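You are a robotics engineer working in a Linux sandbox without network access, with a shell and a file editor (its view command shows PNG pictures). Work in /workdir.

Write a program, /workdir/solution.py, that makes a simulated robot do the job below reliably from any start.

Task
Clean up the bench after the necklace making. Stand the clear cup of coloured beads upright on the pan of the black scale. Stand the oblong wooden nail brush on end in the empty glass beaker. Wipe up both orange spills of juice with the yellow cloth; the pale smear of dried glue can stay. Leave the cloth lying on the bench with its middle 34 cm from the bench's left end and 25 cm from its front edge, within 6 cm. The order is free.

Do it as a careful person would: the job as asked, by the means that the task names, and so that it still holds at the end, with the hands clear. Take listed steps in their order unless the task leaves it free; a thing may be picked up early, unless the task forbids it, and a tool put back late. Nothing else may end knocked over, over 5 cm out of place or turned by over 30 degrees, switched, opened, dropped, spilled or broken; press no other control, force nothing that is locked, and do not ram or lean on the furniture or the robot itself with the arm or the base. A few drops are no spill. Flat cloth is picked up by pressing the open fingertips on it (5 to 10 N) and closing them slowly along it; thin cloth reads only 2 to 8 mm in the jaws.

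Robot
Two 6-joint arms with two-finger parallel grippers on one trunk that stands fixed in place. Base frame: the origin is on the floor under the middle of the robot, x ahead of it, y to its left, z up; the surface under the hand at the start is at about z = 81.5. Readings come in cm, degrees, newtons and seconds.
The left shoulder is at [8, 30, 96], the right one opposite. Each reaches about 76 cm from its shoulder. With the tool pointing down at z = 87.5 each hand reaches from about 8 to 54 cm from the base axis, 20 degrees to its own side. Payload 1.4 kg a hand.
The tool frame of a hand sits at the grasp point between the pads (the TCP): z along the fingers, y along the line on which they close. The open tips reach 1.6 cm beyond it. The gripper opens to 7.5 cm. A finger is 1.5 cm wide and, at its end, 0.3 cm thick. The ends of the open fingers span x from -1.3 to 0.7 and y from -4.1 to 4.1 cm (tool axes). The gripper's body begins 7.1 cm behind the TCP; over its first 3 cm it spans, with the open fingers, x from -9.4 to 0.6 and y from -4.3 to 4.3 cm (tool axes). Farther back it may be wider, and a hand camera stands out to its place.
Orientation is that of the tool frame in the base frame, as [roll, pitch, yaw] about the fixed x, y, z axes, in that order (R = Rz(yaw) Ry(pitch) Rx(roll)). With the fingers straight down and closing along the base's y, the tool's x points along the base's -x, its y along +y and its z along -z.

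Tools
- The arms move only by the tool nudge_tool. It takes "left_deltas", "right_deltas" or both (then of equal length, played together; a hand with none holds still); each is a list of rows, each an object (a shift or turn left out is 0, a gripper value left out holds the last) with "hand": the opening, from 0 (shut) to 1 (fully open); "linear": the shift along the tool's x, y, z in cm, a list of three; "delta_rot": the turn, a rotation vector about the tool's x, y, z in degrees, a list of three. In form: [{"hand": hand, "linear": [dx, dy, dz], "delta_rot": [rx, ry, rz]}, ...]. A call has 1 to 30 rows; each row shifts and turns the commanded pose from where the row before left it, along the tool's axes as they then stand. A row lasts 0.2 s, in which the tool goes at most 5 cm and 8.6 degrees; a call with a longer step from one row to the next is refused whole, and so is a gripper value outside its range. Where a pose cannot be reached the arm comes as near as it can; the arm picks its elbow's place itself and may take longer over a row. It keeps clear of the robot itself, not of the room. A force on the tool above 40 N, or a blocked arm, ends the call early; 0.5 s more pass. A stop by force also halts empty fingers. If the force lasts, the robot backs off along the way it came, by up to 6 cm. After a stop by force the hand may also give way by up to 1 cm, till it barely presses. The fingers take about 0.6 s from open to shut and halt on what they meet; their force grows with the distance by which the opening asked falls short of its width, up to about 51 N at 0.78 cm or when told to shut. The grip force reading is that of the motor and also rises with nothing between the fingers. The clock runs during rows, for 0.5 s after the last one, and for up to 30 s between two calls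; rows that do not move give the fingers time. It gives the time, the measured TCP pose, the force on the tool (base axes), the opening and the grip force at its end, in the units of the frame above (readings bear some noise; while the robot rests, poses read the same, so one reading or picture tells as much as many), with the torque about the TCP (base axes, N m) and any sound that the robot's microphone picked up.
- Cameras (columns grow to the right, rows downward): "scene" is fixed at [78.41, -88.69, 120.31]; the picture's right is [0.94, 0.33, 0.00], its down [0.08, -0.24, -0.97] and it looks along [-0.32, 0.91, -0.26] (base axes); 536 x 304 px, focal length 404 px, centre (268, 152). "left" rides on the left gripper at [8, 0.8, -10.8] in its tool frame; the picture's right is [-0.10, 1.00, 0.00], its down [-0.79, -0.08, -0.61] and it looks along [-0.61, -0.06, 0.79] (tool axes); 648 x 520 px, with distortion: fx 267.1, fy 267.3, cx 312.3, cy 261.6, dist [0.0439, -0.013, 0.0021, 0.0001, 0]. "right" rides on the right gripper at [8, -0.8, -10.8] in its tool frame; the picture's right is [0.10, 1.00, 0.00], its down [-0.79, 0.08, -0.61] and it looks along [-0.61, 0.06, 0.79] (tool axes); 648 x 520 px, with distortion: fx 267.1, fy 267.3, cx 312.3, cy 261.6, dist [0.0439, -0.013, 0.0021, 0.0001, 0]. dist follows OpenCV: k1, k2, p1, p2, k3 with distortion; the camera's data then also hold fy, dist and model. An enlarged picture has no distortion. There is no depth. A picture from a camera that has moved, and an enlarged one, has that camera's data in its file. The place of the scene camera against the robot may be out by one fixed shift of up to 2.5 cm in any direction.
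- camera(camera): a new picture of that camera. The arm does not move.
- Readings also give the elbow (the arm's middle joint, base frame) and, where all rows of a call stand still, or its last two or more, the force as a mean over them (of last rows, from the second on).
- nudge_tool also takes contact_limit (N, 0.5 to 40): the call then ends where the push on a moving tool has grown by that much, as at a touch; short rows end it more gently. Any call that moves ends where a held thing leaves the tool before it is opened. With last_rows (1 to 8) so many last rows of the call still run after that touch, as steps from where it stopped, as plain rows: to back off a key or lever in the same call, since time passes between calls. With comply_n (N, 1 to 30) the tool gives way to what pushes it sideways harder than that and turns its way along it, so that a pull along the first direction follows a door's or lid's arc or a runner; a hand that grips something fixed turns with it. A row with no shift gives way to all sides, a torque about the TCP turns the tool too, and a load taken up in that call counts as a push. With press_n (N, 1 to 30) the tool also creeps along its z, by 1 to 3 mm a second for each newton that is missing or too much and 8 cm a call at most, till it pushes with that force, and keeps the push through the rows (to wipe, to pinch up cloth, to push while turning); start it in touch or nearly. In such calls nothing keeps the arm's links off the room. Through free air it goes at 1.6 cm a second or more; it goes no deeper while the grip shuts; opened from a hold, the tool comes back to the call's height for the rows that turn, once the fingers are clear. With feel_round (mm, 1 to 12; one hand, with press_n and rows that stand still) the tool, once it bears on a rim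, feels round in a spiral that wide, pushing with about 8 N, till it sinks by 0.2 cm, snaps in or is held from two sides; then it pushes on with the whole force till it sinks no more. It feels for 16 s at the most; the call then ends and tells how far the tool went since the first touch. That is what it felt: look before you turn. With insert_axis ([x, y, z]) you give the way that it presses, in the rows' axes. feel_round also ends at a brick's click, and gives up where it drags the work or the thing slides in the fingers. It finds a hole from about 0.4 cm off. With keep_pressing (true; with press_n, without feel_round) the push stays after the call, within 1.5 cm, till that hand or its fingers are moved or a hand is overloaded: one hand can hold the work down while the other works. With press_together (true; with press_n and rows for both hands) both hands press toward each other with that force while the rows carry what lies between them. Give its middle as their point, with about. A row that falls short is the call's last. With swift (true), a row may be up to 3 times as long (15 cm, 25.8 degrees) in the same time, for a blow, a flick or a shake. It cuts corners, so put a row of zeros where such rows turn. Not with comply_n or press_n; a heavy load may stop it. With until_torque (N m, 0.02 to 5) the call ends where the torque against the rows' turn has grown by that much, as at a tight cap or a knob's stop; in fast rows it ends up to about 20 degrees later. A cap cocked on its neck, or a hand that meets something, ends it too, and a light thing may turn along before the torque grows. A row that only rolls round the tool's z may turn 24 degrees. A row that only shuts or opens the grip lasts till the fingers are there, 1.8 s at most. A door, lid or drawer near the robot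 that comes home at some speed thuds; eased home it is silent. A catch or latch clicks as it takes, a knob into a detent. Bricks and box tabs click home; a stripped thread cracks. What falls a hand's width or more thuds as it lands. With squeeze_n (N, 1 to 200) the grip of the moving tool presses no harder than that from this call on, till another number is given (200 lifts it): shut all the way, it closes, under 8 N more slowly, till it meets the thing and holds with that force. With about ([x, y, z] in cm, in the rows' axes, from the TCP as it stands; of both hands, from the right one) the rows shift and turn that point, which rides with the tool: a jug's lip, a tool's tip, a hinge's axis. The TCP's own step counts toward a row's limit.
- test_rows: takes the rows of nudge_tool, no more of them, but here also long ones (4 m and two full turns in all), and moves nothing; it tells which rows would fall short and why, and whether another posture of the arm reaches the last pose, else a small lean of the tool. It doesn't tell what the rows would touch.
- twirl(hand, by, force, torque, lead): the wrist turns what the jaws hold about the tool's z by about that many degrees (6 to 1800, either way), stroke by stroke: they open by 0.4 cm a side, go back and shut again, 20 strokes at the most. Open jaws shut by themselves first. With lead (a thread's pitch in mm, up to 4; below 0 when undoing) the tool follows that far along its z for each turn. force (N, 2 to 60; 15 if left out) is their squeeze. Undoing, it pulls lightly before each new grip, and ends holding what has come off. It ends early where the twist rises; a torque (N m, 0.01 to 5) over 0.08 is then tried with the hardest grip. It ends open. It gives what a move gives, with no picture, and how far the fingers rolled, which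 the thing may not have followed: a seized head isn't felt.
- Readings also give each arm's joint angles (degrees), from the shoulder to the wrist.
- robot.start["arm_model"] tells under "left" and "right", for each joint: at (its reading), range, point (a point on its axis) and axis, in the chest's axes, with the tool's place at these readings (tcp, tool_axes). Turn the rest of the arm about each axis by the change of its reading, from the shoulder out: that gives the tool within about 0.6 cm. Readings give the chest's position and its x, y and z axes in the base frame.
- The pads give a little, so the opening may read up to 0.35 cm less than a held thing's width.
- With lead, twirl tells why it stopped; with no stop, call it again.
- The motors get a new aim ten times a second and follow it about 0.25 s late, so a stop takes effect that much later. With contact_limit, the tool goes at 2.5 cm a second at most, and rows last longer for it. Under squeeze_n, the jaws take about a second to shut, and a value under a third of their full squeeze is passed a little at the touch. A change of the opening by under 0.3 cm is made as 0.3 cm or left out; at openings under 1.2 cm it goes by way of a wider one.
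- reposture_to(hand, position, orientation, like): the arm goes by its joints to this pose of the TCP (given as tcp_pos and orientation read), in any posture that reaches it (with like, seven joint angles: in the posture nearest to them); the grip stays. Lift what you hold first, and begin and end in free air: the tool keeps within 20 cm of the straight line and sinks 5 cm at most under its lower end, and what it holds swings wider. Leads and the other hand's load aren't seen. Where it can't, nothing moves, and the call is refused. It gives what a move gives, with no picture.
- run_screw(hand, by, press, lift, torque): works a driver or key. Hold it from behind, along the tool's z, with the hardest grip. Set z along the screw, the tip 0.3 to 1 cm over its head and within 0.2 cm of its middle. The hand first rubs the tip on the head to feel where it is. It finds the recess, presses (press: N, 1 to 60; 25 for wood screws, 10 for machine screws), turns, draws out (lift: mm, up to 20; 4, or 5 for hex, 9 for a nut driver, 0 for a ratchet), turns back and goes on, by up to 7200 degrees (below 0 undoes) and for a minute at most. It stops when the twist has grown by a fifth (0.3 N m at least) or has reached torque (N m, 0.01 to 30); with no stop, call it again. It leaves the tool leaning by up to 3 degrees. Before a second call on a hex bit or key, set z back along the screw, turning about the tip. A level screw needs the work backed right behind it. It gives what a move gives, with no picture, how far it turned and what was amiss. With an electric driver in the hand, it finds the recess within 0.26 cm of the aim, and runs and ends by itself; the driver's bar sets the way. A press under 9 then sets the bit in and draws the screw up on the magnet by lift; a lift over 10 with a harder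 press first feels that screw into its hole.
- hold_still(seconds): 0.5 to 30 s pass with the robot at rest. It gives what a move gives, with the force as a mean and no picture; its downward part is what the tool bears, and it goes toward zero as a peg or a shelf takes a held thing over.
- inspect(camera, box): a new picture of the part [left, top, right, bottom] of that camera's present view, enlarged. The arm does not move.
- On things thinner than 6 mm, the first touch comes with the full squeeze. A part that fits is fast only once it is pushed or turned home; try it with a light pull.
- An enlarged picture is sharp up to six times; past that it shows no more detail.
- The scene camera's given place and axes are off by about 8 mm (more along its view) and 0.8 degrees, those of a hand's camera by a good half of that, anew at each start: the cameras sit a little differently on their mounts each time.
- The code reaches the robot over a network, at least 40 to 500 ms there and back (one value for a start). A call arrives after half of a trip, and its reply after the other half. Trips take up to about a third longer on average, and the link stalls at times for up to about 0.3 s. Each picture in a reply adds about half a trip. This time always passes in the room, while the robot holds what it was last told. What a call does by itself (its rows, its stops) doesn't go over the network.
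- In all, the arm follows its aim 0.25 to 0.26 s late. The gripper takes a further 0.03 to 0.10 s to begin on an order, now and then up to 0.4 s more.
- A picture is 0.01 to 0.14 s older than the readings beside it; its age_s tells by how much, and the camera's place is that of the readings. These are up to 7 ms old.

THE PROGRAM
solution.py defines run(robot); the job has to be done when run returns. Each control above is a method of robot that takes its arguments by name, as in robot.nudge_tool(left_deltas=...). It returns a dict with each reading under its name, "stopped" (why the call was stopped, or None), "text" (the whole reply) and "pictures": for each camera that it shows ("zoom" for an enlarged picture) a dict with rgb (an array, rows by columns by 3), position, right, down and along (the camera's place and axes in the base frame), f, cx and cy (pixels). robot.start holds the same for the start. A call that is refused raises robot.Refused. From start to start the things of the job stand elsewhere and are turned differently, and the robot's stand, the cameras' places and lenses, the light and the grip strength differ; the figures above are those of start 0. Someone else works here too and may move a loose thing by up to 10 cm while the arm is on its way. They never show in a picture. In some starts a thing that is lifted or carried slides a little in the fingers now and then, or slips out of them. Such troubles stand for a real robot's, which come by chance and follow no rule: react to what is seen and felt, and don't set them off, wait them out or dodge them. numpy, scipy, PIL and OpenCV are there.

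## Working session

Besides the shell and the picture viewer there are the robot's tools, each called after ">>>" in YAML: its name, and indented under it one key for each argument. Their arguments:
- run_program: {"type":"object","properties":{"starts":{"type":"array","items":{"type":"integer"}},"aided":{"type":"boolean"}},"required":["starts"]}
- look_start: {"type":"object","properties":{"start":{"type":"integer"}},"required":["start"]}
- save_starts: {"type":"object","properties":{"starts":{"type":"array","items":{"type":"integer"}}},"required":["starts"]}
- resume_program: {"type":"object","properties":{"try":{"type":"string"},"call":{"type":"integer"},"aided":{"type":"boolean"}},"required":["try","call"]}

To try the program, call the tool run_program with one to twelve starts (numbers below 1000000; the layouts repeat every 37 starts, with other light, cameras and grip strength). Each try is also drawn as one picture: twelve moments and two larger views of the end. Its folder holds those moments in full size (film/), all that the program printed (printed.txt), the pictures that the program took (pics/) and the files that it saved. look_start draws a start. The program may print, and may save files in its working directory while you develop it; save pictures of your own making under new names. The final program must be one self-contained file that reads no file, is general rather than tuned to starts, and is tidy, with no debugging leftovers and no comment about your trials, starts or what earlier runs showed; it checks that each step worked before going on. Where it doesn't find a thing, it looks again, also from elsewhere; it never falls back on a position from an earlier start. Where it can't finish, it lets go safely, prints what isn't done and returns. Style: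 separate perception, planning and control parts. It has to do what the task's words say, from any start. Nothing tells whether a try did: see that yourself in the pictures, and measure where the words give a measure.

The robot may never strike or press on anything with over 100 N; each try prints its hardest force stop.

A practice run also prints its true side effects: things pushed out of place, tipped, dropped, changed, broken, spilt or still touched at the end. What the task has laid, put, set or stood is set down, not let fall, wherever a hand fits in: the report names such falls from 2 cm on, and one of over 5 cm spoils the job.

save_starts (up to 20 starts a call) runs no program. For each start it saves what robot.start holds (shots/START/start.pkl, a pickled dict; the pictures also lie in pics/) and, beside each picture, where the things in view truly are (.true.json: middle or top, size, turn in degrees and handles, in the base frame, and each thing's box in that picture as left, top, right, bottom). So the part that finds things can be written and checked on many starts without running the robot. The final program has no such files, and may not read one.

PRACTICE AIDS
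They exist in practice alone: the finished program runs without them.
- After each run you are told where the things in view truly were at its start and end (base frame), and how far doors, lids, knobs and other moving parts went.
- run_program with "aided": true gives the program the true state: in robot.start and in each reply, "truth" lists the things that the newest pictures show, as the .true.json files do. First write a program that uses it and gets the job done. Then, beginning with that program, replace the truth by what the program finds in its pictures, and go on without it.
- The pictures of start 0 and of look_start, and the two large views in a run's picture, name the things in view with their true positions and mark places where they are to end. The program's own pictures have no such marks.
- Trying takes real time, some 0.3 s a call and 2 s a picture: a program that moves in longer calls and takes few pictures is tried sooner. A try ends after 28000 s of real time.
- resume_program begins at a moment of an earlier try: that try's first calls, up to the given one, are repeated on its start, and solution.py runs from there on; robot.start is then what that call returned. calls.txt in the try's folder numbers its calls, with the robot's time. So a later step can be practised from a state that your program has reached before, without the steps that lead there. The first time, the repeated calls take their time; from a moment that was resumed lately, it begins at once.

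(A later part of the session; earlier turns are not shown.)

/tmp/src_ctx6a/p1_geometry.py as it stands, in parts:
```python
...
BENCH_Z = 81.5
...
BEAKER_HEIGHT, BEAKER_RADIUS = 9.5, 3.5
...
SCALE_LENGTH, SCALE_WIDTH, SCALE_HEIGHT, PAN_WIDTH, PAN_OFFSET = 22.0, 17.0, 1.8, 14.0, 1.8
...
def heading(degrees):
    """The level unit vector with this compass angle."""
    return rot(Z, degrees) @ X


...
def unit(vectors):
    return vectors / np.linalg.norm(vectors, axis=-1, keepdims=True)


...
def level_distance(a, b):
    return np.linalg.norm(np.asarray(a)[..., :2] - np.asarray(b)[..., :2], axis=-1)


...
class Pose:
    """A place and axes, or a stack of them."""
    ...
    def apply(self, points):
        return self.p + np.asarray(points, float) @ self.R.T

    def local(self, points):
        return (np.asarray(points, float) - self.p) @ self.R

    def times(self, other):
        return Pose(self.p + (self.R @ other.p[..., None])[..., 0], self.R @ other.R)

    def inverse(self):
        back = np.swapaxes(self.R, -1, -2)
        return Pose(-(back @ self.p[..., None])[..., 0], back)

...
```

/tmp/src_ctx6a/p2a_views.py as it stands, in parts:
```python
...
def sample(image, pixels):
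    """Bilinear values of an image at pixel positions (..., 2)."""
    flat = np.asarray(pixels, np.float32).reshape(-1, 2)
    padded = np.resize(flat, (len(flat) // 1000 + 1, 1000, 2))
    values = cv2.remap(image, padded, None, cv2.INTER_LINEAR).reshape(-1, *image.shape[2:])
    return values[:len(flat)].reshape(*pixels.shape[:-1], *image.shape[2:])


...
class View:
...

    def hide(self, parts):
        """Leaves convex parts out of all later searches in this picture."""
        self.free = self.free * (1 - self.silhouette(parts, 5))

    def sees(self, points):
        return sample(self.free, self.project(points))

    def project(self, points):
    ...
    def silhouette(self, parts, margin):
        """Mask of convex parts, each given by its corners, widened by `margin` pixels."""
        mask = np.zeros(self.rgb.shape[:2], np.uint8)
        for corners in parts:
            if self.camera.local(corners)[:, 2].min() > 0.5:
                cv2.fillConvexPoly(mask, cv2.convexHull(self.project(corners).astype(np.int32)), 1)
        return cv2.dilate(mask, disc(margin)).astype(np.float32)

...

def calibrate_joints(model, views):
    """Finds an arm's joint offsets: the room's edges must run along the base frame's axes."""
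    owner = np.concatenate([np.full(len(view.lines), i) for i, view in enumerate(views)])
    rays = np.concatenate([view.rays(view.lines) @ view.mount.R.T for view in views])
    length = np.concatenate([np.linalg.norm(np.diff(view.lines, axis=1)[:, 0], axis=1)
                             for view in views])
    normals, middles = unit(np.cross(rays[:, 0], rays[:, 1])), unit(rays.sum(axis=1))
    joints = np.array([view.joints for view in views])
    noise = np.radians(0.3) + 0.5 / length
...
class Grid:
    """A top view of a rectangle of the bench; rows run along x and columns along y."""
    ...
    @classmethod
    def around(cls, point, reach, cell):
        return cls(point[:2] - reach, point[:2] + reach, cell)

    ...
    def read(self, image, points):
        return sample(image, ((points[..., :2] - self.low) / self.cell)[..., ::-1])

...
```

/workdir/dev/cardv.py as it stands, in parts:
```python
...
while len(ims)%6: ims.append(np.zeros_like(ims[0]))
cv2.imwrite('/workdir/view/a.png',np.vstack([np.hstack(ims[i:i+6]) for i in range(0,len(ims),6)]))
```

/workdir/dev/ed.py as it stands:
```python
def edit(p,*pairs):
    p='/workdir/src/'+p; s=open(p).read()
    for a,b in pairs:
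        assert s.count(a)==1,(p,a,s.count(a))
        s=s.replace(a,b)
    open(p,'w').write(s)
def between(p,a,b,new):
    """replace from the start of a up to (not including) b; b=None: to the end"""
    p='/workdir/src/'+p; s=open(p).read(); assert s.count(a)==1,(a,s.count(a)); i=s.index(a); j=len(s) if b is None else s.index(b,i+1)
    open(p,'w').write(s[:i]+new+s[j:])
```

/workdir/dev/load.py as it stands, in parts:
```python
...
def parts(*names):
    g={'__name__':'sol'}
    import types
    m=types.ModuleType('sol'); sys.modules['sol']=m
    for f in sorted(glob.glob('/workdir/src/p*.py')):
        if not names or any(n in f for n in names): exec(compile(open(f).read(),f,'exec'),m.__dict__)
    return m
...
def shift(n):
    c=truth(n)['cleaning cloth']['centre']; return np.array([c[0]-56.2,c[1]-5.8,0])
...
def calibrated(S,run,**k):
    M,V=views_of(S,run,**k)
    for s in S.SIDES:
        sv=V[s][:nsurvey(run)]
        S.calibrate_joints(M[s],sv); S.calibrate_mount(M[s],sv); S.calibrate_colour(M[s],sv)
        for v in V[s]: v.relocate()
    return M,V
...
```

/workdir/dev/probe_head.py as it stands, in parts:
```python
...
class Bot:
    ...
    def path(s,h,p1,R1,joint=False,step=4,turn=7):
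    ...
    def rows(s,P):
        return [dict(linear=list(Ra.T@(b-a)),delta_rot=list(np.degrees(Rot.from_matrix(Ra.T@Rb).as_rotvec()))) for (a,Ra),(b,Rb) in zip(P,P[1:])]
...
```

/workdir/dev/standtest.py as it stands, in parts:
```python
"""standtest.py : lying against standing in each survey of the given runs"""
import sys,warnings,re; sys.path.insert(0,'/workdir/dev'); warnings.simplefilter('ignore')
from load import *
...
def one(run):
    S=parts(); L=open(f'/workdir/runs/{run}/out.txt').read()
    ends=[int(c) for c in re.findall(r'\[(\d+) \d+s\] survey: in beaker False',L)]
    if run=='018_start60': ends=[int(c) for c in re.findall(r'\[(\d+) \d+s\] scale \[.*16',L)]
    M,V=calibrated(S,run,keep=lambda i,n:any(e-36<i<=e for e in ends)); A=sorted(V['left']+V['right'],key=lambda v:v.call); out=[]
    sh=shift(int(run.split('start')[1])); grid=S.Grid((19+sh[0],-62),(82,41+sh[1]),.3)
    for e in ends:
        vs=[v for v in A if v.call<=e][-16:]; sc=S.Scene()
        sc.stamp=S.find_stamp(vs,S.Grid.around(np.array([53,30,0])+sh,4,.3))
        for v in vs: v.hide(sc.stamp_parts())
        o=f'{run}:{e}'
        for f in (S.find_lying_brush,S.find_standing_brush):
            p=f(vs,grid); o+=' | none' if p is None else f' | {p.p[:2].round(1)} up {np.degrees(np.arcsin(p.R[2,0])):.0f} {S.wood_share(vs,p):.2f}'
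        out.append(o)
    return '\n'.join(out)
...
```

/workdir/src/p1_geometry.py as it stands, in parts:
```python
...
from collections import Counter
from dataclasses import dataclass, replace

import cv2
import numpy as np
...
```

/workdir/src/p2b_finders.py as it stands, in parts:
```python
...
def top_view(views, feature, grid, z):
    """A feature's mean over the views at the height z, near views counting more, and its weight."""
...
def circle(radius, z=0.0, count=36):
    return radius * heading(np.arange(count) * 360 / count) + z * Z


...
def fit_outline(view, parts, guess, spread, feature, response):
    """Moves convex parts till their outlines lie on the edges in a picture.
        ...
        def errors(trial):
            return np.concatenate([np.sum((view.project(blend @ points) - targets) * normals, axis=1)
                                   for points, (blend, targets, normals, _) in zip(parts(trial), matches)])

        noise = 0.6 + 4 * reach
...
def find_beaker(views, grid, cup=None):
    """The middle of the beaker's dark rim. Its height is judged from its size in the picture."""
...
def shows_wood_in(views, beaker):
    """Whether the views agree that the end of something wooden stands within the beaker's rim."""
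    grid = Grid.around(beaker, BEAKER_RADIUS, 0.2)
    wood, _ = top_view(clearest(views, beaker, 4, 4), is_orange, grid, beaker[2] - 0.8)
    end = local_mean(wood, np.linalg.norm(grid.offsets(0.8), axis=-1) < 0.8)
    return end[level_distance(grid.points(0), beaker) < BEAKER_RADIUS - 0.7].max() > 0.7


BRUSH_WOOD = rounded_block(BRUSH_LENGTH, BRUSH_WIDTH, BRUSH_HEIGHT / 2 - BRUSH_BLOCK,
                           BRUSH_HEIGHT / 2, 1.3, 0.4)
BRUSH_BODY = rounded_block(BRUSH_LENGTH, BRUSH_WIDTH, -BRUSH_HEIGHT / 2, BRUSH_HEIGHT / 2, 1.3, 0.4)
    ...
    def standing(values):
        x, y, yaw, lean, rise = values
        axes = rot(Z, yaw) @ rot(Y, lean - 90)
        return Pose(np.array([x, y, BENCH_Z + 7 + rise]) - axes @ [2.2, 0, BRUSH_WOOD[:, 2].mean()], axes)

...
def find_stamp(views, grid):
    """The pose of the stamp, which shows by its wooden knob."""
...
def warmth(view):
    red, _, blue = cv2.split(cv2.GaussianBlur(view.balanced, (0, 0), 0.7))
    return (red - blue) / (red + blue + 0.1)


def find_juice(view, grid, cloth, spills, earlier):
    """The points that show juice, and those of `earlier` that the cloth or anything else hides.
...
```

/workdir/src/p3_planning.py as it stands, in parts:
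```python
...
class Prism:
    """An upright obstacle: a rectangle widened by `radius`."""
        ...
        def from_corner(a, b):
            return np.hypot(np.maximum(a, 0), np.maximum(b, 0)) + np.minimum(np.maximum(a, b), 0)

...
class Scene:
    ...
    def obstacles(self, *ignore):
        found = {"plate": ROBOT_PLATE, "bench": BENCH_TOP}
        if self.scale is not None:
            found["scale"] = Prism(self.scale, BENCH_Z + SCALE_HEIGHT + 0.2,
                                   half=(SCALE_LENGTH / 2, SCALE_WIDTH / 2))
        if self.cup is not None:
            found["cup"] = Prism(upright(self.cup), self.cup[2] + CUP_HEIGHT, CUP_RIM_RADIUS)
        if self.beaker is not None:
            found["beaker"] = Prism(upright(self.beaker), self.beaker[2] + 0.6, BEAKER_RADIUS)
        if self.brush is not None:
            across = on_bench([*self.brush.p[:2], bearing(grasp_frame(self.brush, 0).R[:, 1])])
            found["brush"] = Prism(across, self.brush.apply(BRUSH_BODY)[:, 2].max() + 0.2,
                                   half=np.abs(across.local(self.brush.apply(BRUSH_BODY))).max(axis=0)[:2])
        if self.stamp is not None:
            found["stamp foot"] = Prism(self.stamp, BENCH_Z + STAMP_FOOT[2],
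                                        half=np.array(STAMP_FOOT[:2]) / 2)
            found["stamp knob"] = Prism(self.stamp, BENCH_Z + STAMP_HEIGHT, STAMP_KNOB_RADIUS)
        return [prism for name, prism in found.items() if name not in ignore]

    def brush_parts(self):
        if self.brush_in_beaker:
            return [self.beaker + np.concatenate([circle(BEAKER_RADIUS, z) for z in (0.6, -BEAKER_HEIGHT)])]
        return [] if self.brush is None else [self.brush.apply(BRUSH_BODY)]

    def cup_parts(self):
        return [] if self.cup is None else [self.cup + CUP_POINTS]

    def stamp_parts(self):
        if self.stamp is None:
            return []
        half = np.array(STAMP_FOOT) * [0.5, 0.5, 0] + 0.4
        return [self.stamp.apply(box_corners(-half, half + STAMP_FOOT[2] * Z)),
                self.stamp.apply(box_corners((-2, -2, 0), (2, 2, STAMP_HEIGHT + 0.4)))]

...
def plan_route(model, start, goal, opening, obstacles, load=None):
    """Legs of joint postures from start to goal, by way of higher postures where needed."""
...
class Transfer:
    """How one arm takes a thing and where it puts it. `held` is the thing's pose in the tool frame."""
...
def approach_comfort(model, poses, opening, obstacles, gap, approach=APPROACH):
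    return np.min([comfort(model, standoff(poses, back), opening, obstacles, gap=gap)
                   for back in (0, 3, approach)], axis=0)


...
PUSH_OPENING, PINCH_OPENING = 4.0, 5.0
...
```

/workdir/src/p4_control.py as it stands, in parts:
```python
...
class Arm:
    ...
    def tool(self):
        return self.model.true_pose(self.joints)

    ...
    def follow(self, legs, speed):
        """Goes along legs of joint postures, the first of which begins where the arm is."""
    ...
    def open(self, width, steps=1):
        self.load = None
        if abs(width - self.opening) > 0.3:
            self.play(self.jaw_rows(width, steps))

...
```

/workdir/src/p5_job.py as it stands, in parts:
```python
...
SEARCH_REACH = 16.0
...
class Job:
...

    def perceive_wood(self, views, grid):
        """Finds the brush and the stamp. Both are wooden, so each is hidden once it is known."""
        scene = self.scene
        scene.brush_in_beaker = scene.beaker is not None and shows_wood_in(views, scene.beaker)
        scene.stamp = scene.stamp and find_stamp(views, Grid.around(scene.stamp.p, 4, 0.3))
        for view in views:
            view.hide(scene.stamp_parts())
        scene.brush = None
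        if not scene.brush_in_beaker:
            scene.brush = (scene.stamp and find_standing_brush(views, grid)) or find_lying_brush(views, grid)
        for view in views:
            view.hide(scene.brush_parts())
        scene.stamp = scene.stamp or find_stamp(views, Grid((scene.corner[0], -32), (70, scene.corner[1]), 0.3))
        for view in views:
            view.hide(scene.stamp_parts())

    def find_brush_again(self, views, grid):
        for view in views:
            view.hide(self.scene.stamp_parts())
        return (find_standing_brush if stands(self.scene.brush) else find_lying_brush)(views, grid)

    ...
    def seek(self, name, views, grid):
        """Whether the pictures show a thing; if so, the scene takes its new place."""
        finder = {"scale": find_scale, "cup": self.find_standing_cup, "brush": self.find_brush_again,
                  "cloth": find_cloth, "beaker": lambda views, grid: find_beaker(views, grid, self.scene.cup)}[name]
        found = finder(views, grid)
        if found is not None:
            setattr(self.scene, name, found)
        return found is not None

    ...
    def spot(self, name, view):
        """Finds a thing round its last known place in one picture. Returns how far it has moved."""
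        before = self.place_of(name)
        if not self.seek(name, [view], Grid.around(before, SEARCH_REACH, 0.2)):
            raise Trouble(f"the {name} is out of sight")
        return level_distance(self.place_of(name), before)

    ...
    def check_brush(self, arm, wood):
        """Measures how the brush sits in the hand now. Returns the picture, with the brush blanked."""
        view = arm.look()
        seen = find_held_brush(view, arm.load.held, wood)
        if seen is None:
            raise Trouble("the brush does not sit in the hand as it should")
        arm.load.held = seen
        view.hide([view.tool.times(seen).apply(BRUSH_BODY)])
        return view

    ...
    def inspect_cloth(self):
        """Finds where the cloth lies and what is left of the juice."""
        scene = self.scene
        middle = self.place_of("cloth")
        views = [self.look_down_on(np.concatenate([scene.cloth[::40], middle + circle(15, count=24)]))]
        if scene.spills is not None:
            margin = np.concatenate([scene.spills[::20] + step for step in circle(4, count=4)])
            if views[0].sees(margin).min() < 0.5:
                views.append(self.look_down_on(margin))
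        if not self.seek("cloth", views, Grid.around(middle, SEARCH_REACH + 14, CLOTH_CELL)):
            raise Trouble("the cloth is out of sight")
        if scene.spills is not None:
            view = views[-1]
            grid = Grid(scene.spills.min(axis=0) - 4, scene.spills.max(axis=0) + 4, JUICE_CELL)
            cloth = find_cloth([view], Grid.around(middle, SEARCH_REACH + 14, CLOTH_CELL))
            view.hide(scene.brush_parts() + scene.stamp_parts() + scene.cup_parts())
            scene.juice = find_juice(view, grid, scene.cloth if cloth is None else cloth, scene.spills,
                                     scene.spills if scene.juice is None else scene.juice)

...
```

```bash
cd /workdir && cat > /tmp/e3.py <<'EOF'
import sys; sys.path.insert(0,'/workdir/dev')
from ed import *
between('p5_job.py','    def perceive_wood(','    def find_brush_again','''    def perceive_wood(self, views, grid):
        """Finds the brush and the stamp. Both are wooden, so each is hidden once it is known."""
        scene = self.scene
        if scene.brush is not None and scene.beaker is not None:
            grid = Grid.around(np.array([scene.brush.p, scene.beaker]), SEARCH_REACH + 4, 0.3)
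        scene.brush_in_beaker = scene.beaker is not None and shows_wood_in(views, scene.beaker)
        scene.stamp = scene.stamp and find_stamp(views, Grid.around(scene.stamp.p, 4, 0.3))
        hide(views, scene.stamp_parts())
        finder = find_lying_brush if scene.stamp is None else find_brush
        scene.brush = None if scene.brush_in_beaker else finder(views, grid)
        hide(views, scene.brush_parts())
        front, left, _ = scene.corner
        scene.stamp = scene.stamp or find_stamp(views, Grid((front, -32), (70, left), 0.3))
        hide(views, scene.stamp_parts())

''')
edit('p5_job.py',('''        for view in views:
            view.hide(self.scene.stamp_parts())
''','''        hide(views, self.scene.stamp_parts())
'''),
('''        view.hide([view.tool.times(seen).apply(BRUSH_BODY)])''','''        hide([view], [view.tool.times(seen).apply(BRUSH_BODY)])'''),
('''            view.hide(scene.brush_parts() + scene.stamp_parts() + scene.cup_parts())''','''            hide([view], scene.brush_parts() + scene.stamp_parts() + scene.cup_parts())'''))
edit('p2a_views.py',('''    def hide(self, parts):
        """Leaves convex parts out of all later searches in this picture."""
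        self.free = self.free * (1 - self.silhouette(parts, 5))

''',''),
('''def calibrate_joints(model, views):''','''def hide(views, parts):
    """Leaves convex parts out of all later searches in these pictures."""
    for view in views:
        view.free = view.free * (1 - view.silhouette(parts, 5))


def calibrate_joints(model, views):'''),
('''    def around(cls, point, reach, cell):
        return cls(point[:2] - reach, point[:2] + reach, cell)''','''    def around(cls, points, reach, cell):
        points = np.atleast_2d(points)
        return cls(points.min(axis=0) - reach, points.max(axis=0) + reach, cell)'''))
EOF
python3 /tmp/e3.py; sed -i 's/for v in vs: v.hide(sc.stamp_parts())/S.hide(vs,sc.stamp_parts())/' dev/standtest.py; grep -n "\.hide(" dev/*.py | cut -c1-80; cat dev/juicetest.py; grep -h "juice" runs/022_start79/out.txt runs/022_start80/out.txt
```

```text
dev/dbg2.py:8:            held=S.find_held_brush(v,S.end_grasp(20.).inverse(),S.
dev/dbg3.py:10:            held=S.find_held_brush(v,S.end_grasp(20.).inverse(),S
dev/dbg7.py:15:        held=S.find_held_brush(v,S.end_grasp(25.).inverse(),S.BRU
dev/standtest.py:14:        S.hide(vs,sc.stamp_parts())
"""juicetest.py RUN.. : replays the juice inspections"""
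import sys,warnings,re; sys.path.insert(0,'/workdir/dev'); warnings.simplefilter('ignore')
from load import *
S=parts(); S.print=lambda *a:None
for run in sys.argv[1:]:
    cs=[int(m) for m in re.findall(r'\[(\d+) \d+s\] juice',open(f'/workdir/runs/{run}/out.txt').read())]
    M=V=A=None; M,V=calibrated(S,run,keep=lambda i,k:i in cs); A=sorted(V['left']+V['right'],key=lambda v:v.call)
    job=S.Job.__new__(S.Job); job.scene=sc=S.Scene(); job.perceive([v for v in A if v.call<40]); o=run
    for v in A:
        if v.call>=40:
            cloth=S.find_cloth([v],S.Grid.around(sc.cloth.mean(0),30,.3)); g=S.Grid(sc.spills.min(0)-4,sc.spills.max(0)+4,.15)
            sc.juice=S.find_juice(v,g,cloth,sc.spills,sc.spills if sc.juice is None else sc.juice); o+=f' | {v.call}: {len(sc.juice)*.0225:.2f} '+(str((sc.juice.mean(0)-shift(int(run[9:])))[:2].round(1)) if len(sc.juice) else '')
    print(o)
[179 277s] juice 43.16 [33.98  8.24 81.5 ] cloth area 556
[206 354s] juice 0.0  cloth area 180
[82 137s] juice 43.29 [34.76  8.53 81.5 ] cloth area 559
[109 200s] juice 0.2 [31.72  2.13 81.5 ] cloth area 161
```

```bash
cd /workdir && cat > dev/tintv.py <<'EOF'
"""tintv.py RUN.. : picture and tint round the spills at each inspection; caches them"""
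import sys,warnings,re; sys.path.insert(0,'/workdir/dev'); warnings.simplefilter('ignore')
from load import *
S=parts(); rows=[]
for run in sys.argv[1:]:
    cs=[int(m) for m in re.findall(r'\[(\d+) \d+s\] juice',open(f'/workdir/runs/{run}/out.txt').read())][:3]
    M=V=A=None; M,V=calibrated(S,run,keep=lambda i,k:i in cs); A=sorted(V['left']+V['right'],key=lambda v:v.call); sh=shift(int(run[9:])); row=[]
    g=S.Grid(np.array([26,-6])+sh[:2],np.array([41,23])+sh[:2],.15); P=g.points(81.5)
    for v in [v for v in A if v.call>=40]:
        im=(S.sample(v.balanced,v.project(P))*190).clip(0,255).astype(np.uint8)[::-1,::-1,::-1].copy()
        t=S.sample(S.warmth(v),v.project(P)); t=(t-np.median(t))[::-1,::-1]
        c=np.zeros_like(im); c[t>.035]=(120,60,0); c[t>.07]=(0,160,0); c[t>.12]=(0,200,255); c[t>.2]=(0,0,255)
        cv2.putText(im,f'{run[9:]}:{v.call}',(2,12),0,.4,(0,0,255),1); row+=[im,c]
    while len(row)<6: row.append(np.zeros_like(row[0]))
    rows.append(np.hstack(row))
cv2.imwrite('/workdir/view/a.png',np.vstack(rows))
EOF
python3 dev/tintv.py 022_start79 022_start80 022_start78 022_start81 022_start83 022_start77 022_start76 020_start38 020_start69
```

```text
(no output)
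```

View /workdir/view/a.png

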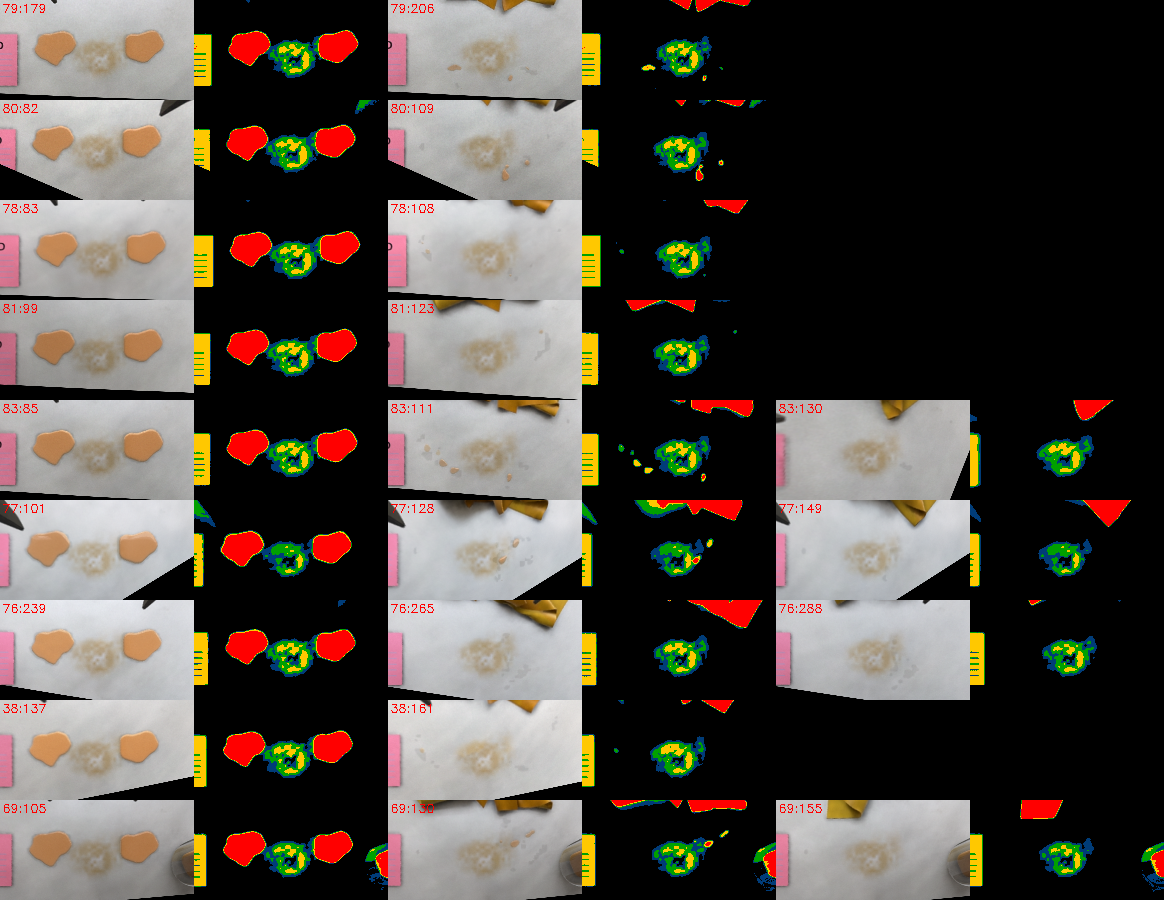

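```bash
cd /workdir && cat > /tmp/e4.py <<'EOF'
import sys; sys.path.insert(0,'/workdir/dev')
from ed import *
between('p2b_finders.py','def find_juice(',None,'''def find_juice(view, grid, cloth, spills, earlier):
    """The points that show juice, and those of `earlier` that the cloth or anything else hides.

    Specks that the cloth has smeared about are as pale as the glue, but much smaller.
    """
    points = grid.points(BENCH_Z)
    plain, weight = top_view([view], is_juice, grid, BENCH_Z)
    tint, _ = top_view([view], warmth, grid, BENCH_Z)
    bare = (weight > 0.05) & (cKDTree(cloth).query(points, distance_upper_bound=1.2)[0] > 1.2)
    tint -= np.median(tint[bare])
    _, labels, stats, _ = cv2.connectedComponentsWithStats((tint > 0.045).astype(np.uint8))
    specks = (tint > 0.08) & (stats[labels, cv2.CC_STAT_AREA] * grid.cell ** 2 < 6)
    near = cKDTree(spills).query(points)[0] < 4
    hidden = grid.read(bare.astype(np.float32), earlier) < 0.5
    return np.concatenate([points[bare & near & (specks | (plain > 0.4))], earlier[hidden]])
''')
EOF
python3 /tmp/e4.py; sed -i 's/            cloth=S.find_cloth/            S.hide([v],[truth(int(run[9:]))["lab beaker"]["centre"]+np.concatenate([S.circle(4,z) for z in (-4.7,5.4)])]); cloth=S.find_cloth/' dev/juicetest.py; (python3 dev/juicetest.py $(cd runs; ls -d 022_*) > /tmp/j1 & python3 dev/juicetest.py $(cd runs; ls -d 020_*) 018_start15 018_start35 018_start36 018_start47 > /tmp/j2; wait; cat /tmp/j1 /tmp/j2)
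```

```text
022_start76 | 239: 42.61 [34.2  8.8] | 265: 0.72 [36.1  0.3] | 288: 0.00 
022_start77 | 101: 44.66 [33.9 10. ] | 128: 1.53 [33.4  4.7] | 149: 0.00 
022_start78 | 83: 43.65 [33.8  8. ] | 108: 0.20 [32.8 15.7]
022_start79 | 179: 43.16 [34.   8.2] | 206: 1.84 [30.4 10.4]
022_start80 | 82: 43.29 [34.8  8.5] | 109: 1.89 [30.5  4.5]
022_start81 | 99: 43.94 [34.1  8.5] | 123: 0.09 [36.2  0. ]
022_start82 | 108: 43.56 [33.9  8.3] | 132: 0.00 
022_start83 | 85: 43.94 [34.1  8.4] | 111: 3.24 [31.1 12.6] | 130: 0.32 [33.7 21.7]
020_start27 | 104: 43.45 [33.8  8. ] | 130: 0.00  | 202: 0.00 
020_start32 | 108: 43.22 [33.9  9.1] | 140: 1.19 [34.4 11.5] | 208: 0.34 [35.   2.6] | 229: 0.00  | 248: 0.00 
020_start38 | 137: 43.49 [33.9  9.1] | 161: 0.18 [33.3 17.9]
020_start60 | 105: 42.34 [34.   9.2] | 128: 0.02 [29.1  6.1]
020_start69 | 105: 45.95 [33.9  9.7] | 130: 1.75 [35.   3.1] | 155: 2.81 [33.7 21.4]
018_start15 | 101: 42.16 [34.3  8.7] | 178: 0.63 [33.9 17.5]
018_start35 | 105: 43.83 [33.4  8.3] | 183: 20.75 [33.3 14.8] | 205: 0.00 
018_start36 | 94: 45.11 [34. 10.] | 119: 2.23 [33.2  9.4] | 141: 3.40 [33.4 20.3]
018_start47 | 103: 43.18 [34.3  8.8] | 129: 0.00 
```

```bash
cd /workdir && cat > /tmp/e5.py <<'EOF'
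import sys; sys.path.insert(0,'/workdir/dev')
from ed import *
edit('p2b_finders.py',('''    red, _, blue = cv2.split(cv2.GaussianBlur(view.balanced, (0, 0), 0.7))
    return (red - blue) / (red + blue + 0.1)''','''    """How far the colour leans from grey towards orange; pink does not count."""
    red, green, blue = cv2.split(cv2.GaussianBlur(view.balanced, (0, 0), 0.7))
    return np.minimum(red - blue, 3 * (green - blue) + 0.05) / (red + blue + 0.1)'''))
EOF
python3 /tmp/e5.py; (python3 dev/juicetest.py $(cd runs; ls -d 022_*) > /tmp/j1 & python3 dev/juicetest.py $(cd runs; ls -d 020_*) 018_start15 018_start35 018_start36 018_start47 > /tmp/j2; wait; cat /tmp/j1 /tmp/j2)
```

```text
022_start76 | 239: 42.61 [34.2  8.8] | 265: 0.72 [36.1  0.3] | 288: 0.00 
022_start77 | 101: 42.75 [33.9  9.5] | 128: 1.53 [33.4  4.7] | 149: 0.00 
022_start78 | 83: 43.65 [33.8  8. ] | 108: 0.20 [32.8 15.7]
022_start79 | 179: 43.16 [34.   8.2] | 206: 1.84 [30.4 10.4]
022_start80 | 82: 43.29 [34.8  8.5] | 109: 1.89 [30.5  4.5]
022_start81 | 99: 43.94 [34.1  8.5] | 123: 0.09 [36.2  0. ]
022_start82 | 108: 43.56 [33.9  8.3] | 132: 0.00 
022_start83 | 85: 43.94 [34.1  8.4] | 111: 3.24 [31.1 12.6] | 130: 0.00 
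020_start27 | 104: 43.45 [33.8  8. ] | 130: 0.00  | 202: 0.00 
020_start32 | 108: 43.22 [33.9  9.1] | 140: 1.19 [34.4 11.5] | 208: 0.34 [35.   2.6] | 229: 0.00  | 248: 0.00 
020_start38 | 137: 43.49 [33.9  9.1] | 161: 0.18 [33.3 17.9]
020_start60 | 105: 42.34 [34.   9.2] | 128: 0.02 [29.1  6.1]
020_start69 | 105: 43.74 [33.9  9.1] | 130: 1.75 [35.   3.1] | 155: 0.00 
018_start15 | 101: 42.16 [34.3  8.7] | 178: 0.63 [33.9 17.5]
018_start35 | 105: 43.83 [33.4  8.3] | 183: 20.75 [33.3 14.8] | 205: 0.00 
018_start36 | 94: 42.52 [34.   9.3] | 119: 2.23 [33.2  9.4] | 141: 0.90 [32.1 16.3]
018_start47 | 103: 43.18 [34.3  8.8] | 129: 0.00 
```

```bash
cd /workdir && awk 'length>104 {print FILENAME": "FNR": "length": "$0}' src/*.py
```

```text
src/p2b_finders.py: 143: 107:                                    for points, (blend, targets, normals, _) in zip(parts(trial), matches)])
src/p2b_finders.py: 342: 114:         weights = [view.sees(points) * max(sense * unit(brush.local(view.camera.p))[2], 0) ** 2 for view in views]
src/p2b_finders.py: 353: 106:         return Pose(np.array([x, y, BENCH_Z + 7 + rise]) - axes @ [2.2, 0, BRUSH_WOOD[:, 2].mean()], axes)
src/p2b_finders.py: 355: 107:     fits = [fit_outline(view, lambda v: [standing(v).apply(BRUSH_WOOD)], np.array([*spot[:2], yaw, 15, 0]),
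src/p3_planning.py: 22: 110:         return from_corner(from_corner(local[..., 0], local[..., 1]) - self.radius, points[..., 2] - self.top)
src/p3_planning.py: 67: 107:                                    half=np.abs(across.local(self.brush.apply(BRUSH_BODY))).max(axis=0)[:2])
src/p3_planning.py: 76: 108:             return [self.beaker + np.concatenate([circle(BEAKER_RADIUS, z) for z in (0.6, -BEAKER_HEIGHT)])]
src/p3_planning.py: 102: 110:         return self.beaker is not None and level_distance(self.juice, self.beaker).min() < BEAKER_RADIUS + 1.8
src/p3_planning.py: 222: 108:         poses = Pose(middle - back[:, None] * heading(yaw) + np.outer(height, Z) - axes @ eye.mount.p, axes)
src/p3_planning.py: 297: 111:             plans += [Transfer(model.side, opening, picks[k * taking.shape[1] + i], place, grasps[k].inverse(),
src/p3_planning.py: 309: 109: BRUSH_POINTS = np.concatenate([BRUSH_BODY[:16] * [scale, 1, flip] for scale in (1, 0.4) for flip in (1, -1)])
src/p3_planning.py: 384: 119:             score = np.minimum(np.minimum(taking, putting), 1.1) - 0.15 * (opening < 6) - abs(tilt - tilts[0] - 2) / 50
src/p3_planning.py: 419: 106:             score = (np.minimum(approach_comfort(model, places, 5.2, obstacles, 0.5), later).clip(-9, 1.2)
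src/p3_planning.py: 446: 111:                                 approach_comfort(model, ends, PUSH_OPENING, others, 1.0)) for model in models])
src/p4_control.py: 117: 109:             self.follow(plan_route(self.model, self.joints, q, self.opening, obstacles, self.carried), speed)
src/p5_job.py: 110: 112:         if scene.beaker is None or not self.seek("beaker", views, Grid.around(scene.beaker, SEARCH_REACH, 0.3)):
src/p5_job.py: 142: 110:             if cup is not None and (np.abs(scale.local(cup)[:2]) < [SCALE_LENGTH / 2, SCALE_WIDTH / 2]).all():
src/p5_job.py: 149: 116:                   "cloth": find_cloth, "beaker": lambda views, grid: find_beaker(views, grid, self.scene.cup)}[name]
src/p5_job.py: 391: 106:         """Cradles the beaker's foot between the edges of the open fingers and slides it off the juice."""
```

```bash
cd /workdir && cat > /tmp/e6.py <<'EOF'
import sys; sys.path.insert(0,'/workdir/dev')
from ed import *
edit('p2b_finders.py',
('''            return np.concatenate([np.sum((view.project(blend @ points) - targets) * normals, axis=1)
                                   for points, (blend, targets, normals, _) in zip(parts(trial), matches)])
''','''            return np.concatenate([
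                np.sum((view.project(blend @ points) - targets) * normals, axis=1)
                for points, (blend, targets, normals, _) in zip(parts(trial), matches)])
'''),
('''        weights = [view.sees(points) * max(sense * unit(brush.local(view.camera.p))[2], 0) ** 2 for view in views]
''','''        weights = [view.sees(points) * max(sense * unit(brush.local(view.camera.p))[2], 0) ** 2
                   for view in views]
'''),
('''        return Pose(np.array([x, y, BENCH_Z + 7 + rise]) - axes @ [2.2, 0, BRUSH_WOOD[:, 2].mean()], axes)
''','''        upper_part = np.array([x, y, BENCH_Z + 7 + rise])
        return Pose(upper_part - axes @ [2.2, 0, BRUSH_WOOD[:, 2].mean()], axes)
'''),
('''    fits = [fit_outline(view, lambda v: [standing(v).apply(BRUSH_WOOD)], np.array([*spot[:2], yaw, 15, 0]),''',
 '''    fits = [fit_outline(view, lambda v: [standing(v).apply(BRUSH_WOOD)], [*spot[:2], yaw, 15, 0],'''))
edit('p3_planning.py',
('''        return from_corner(from_corner(local[..., 0], local[..., 1]) - self.radius, points[..., 2] - self.top)
''','''        beside = from_corner(local[..., 0], local[..., 1]) - self.radius
        return from_corner(beside, points[..., 2] - self.top)
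'''),
('''            found["brush"] = Prism(across, self.brush.apply(BRUSH_BODY)[:, 2].max() + 0.2,
                                   half=np.abs(across.local(self.brush.apply(BRUSH_BODY))).max(axis=0)[:2])
''','''            *half, height = np.abs(across.local(self.brush.apply(BRUSH_BODY))).max(axis=0)
            found["brush"] = Prism(across, BENCH_Z + height + 0.2, half=half)
'''),
('''            return [self.beaker + np.concatenate([circle(BEAKER_RADIUS, z) for z in (0.6, -BEAKER_HEIGHT)])]
''','''            rings = [circle(BEAKER_RADIUS, z) for z in (0.6, -BEAKER_HEIGHT)]
            return [self.beaker + np.concatenate(rings)]
'''),
('''        return self.beaker is not None and level_distance(self.juice, self.beaker).min() < BEAKER_RADIUS + 1.8
''','''        return (self.beaker is not None
                and level_distance(self.juice, self.beaker).min() < BEAKER_RADIUS + 1.8)
'''),
('''        poses = Pose(middle - back[:, None] * heading(yaw) + np.outer(height, Z) - axes @ eye.mount.p, axes)
''','''        cameras = middle - back[:, None] * heading(yaw) + np.outer(height, Z)
        poses = Pose(cameras - axes @ eye.mount.p, axes)
'''),
('''            plans += [Transfer(model.side, opening, picks[k * taking.shape[1] + i], place, grasps[k].inverse(),
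                               min(taking[k, i], putting[k].max() + 0.5) - tilt[k] / 100)
''','''            plans += [Transfer(model.side, opening, picks[k * taking.shape[1] + i], place,
                               grasps[k].inverse(),
                               min(taking[k, i], putting[k].max() + 0.5) - tilt[k] / 100)
'''),
('''BRUSH_POINTS = np.concatenate([BRUSH_BODY[:16] * [scale, 1, flip] for scale in (1, 0.4) for flip in (1, -1)])
''','''BRUSH_POINTS = np.concatenate([BRUSH_BODY[:16] * [scale, 1, flip]
                               for scale in (1, 0.4) for flip in (1, -1)])
'''),
('''            score = np.minimum(np.minimum(taking, putting), 1.1) - 0.15 * (opening < 6) - abs(tilt - tilts[0] - 2) / 50
''','''            score = (np.minimum(taking, min(putting, 1.1)) - 0.15 * (opening < 6)
                     - abs(tilt - tilts[0] - 2) / 50)
'''),
('''            score = (np.minimum(approach_comfort(model, places, 5.2, obstacles, 0.5), later).clip(-9, 1.2)
                     + taking - level_distance(spots.p, scene.brush.p) / 60 - tilt / 200)
''','''            putting = np.minimum(approach_comfort(model, places, 5.2, obstacles, 0.5), later)
            score = (putting.clip(-9, 1.2) + taking
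                     - level_distance(spots.p, scene.brush.p) / 60 - tilt / 200)
'''),
('''                                approach_comfort(model, ends, PUSH_OPENING, others, 1.0)) for model in models])
''','''                                approach_comfort(model, ends, PUSH_OPENING, others, 1.0))
                     for model in models])
'''))
edit('p4_control.py',
('''            self.follow(plan_route(self.model, self.joints, q, self.opening, obstacles, self.carried), speed)
''','''            legs = plan_route(self.model, self.joints, q, self.opening, obstacles, self.carried)
            self.follow(legs, speed)
'''))
edit('p5_job.py',
('''        if scene.beaker is None or not self.seek("beaker", views, Grid.around(scene.beaker, SEARCH_REACH, 0.3)):
            self.seek("beaker", views, grid)
''','''        nearby = [] if scene.beaker is None else [Grid.around(scene.beaker, SEARCH_REACH, 0.3)]
        for area in [*nearby, grid]:
            if self.seek("beaker", views, area):
                break
'''),
('''            if cup is not None and (np.abs(scale.local(cup)[:2]) < [SCALE_LENGTH / 2, SCALE_WIDTH / 2]).all():
''','''            if cup is not None and (2 * np.abs(scale.local(cup)[:2]) < [SCALE_LENGTH, SCALE_WIDTH]).all():
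'''),
('''        finder = {"scale": find_scale, "cup": self.find_standing_cup, "brush": self.find_brush_again,
                  "cloth": find_cloth, "beaker": lambda views, grid: find_beaker(views, grid, self.scene.cup)}[name]
        found = finder(views, grid)
''','''        finders = {"scale": find_scale, "cup": self.find_standing_cup, "brush": self.find_brush_again,
                   "cloth": find_cloth, "beaker": partial(find_beaker, cup=self.scene.cup)}
        found = finders[name](views, grid)
'''),
('''"""Cradles the beaker's foot between the edges of the open fingers and slides it off the juice."""''',
 '''"""Cradles the beaker's foot between the open fingers' edges and slides it off the juice."""'''))
edit('p1_geometry.py',('''from dataclasses import dataclass, replace
''','''from dataclasses import dataclass, replace
from functools import partial
'''))
EOF
python3 /tmp/e6.py && dev/build.sh dev && python3 dev/survtest.py 022_start76 022_start79 020_start60 020_start38 && python3 dev/dbg11.py 022_start76 0-36 58 62-99 103 && python3 dev/plantest.py 2 23 2>&1 | cut -c1-200
```

```text
2090 solution.py
022_start76   corner 0.3 scale 1.1 cup 0.6 beaker 0.3 brush 0.5 stamp 0.5 cloth 0.3 spills 0.1 36 card 0.3
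022_start79   corner 0.3 scale 0.6 cup 0.2 beaker 0.2 brush 0.1 stamp 0.2 cloth 0.2 spills 0.2 37 card 0.0
020_start60   corner 0.8 scale 1.2 cup 0.8 beaker 0.4 brush 0.6 stamp 0.3 cloth 0.5 spills 0.8 37 card 0.7
020_start38   corner 0.6 scale 0.6 cup 0.2 beaker 0.3 brush 0.3 stamp 0.4 cloth 0.4 spills 0.3 37 card 0.6
== 0-36
plan ('left', np.float64(1.06), array([41.75, 21.92, 83.7 ]), array([ 0.05, -0.42, -0.91]))
t 5.4
== 58
[42.16 18.49 83.2 ] [0. 0. 1.]
t 0.3
== 62-99
plan ('left', np.float64(1.06), array([45.98, 27.85, 83.7 ]), array([ 0.05, -0.42, -0.91]))
t 6.2
== 103
[46.53 24.21 83.2 ] [0. 0. 1.]
t 0.3
2 cup r (43,-28 y9 t26)(59,-36 y-33 t26) 1.2 off[-0.3  0. ] brush l 6.2 (42,21 y-264 t-25)(24,-21 y-85 t65) 1.1 legs 2 1.0s
23 cup r (44,-1 y42 t55)(66,-2 y8 t55) 0.9 off[-1.1 -0.6] TURN l (45,52 y53 t15)(46,50 y90 t15) 2.5 brush l 6.2 (46,47 y-90 t-25)(30,15 y-61 t65) 1.1 legs 2 5.7s
```

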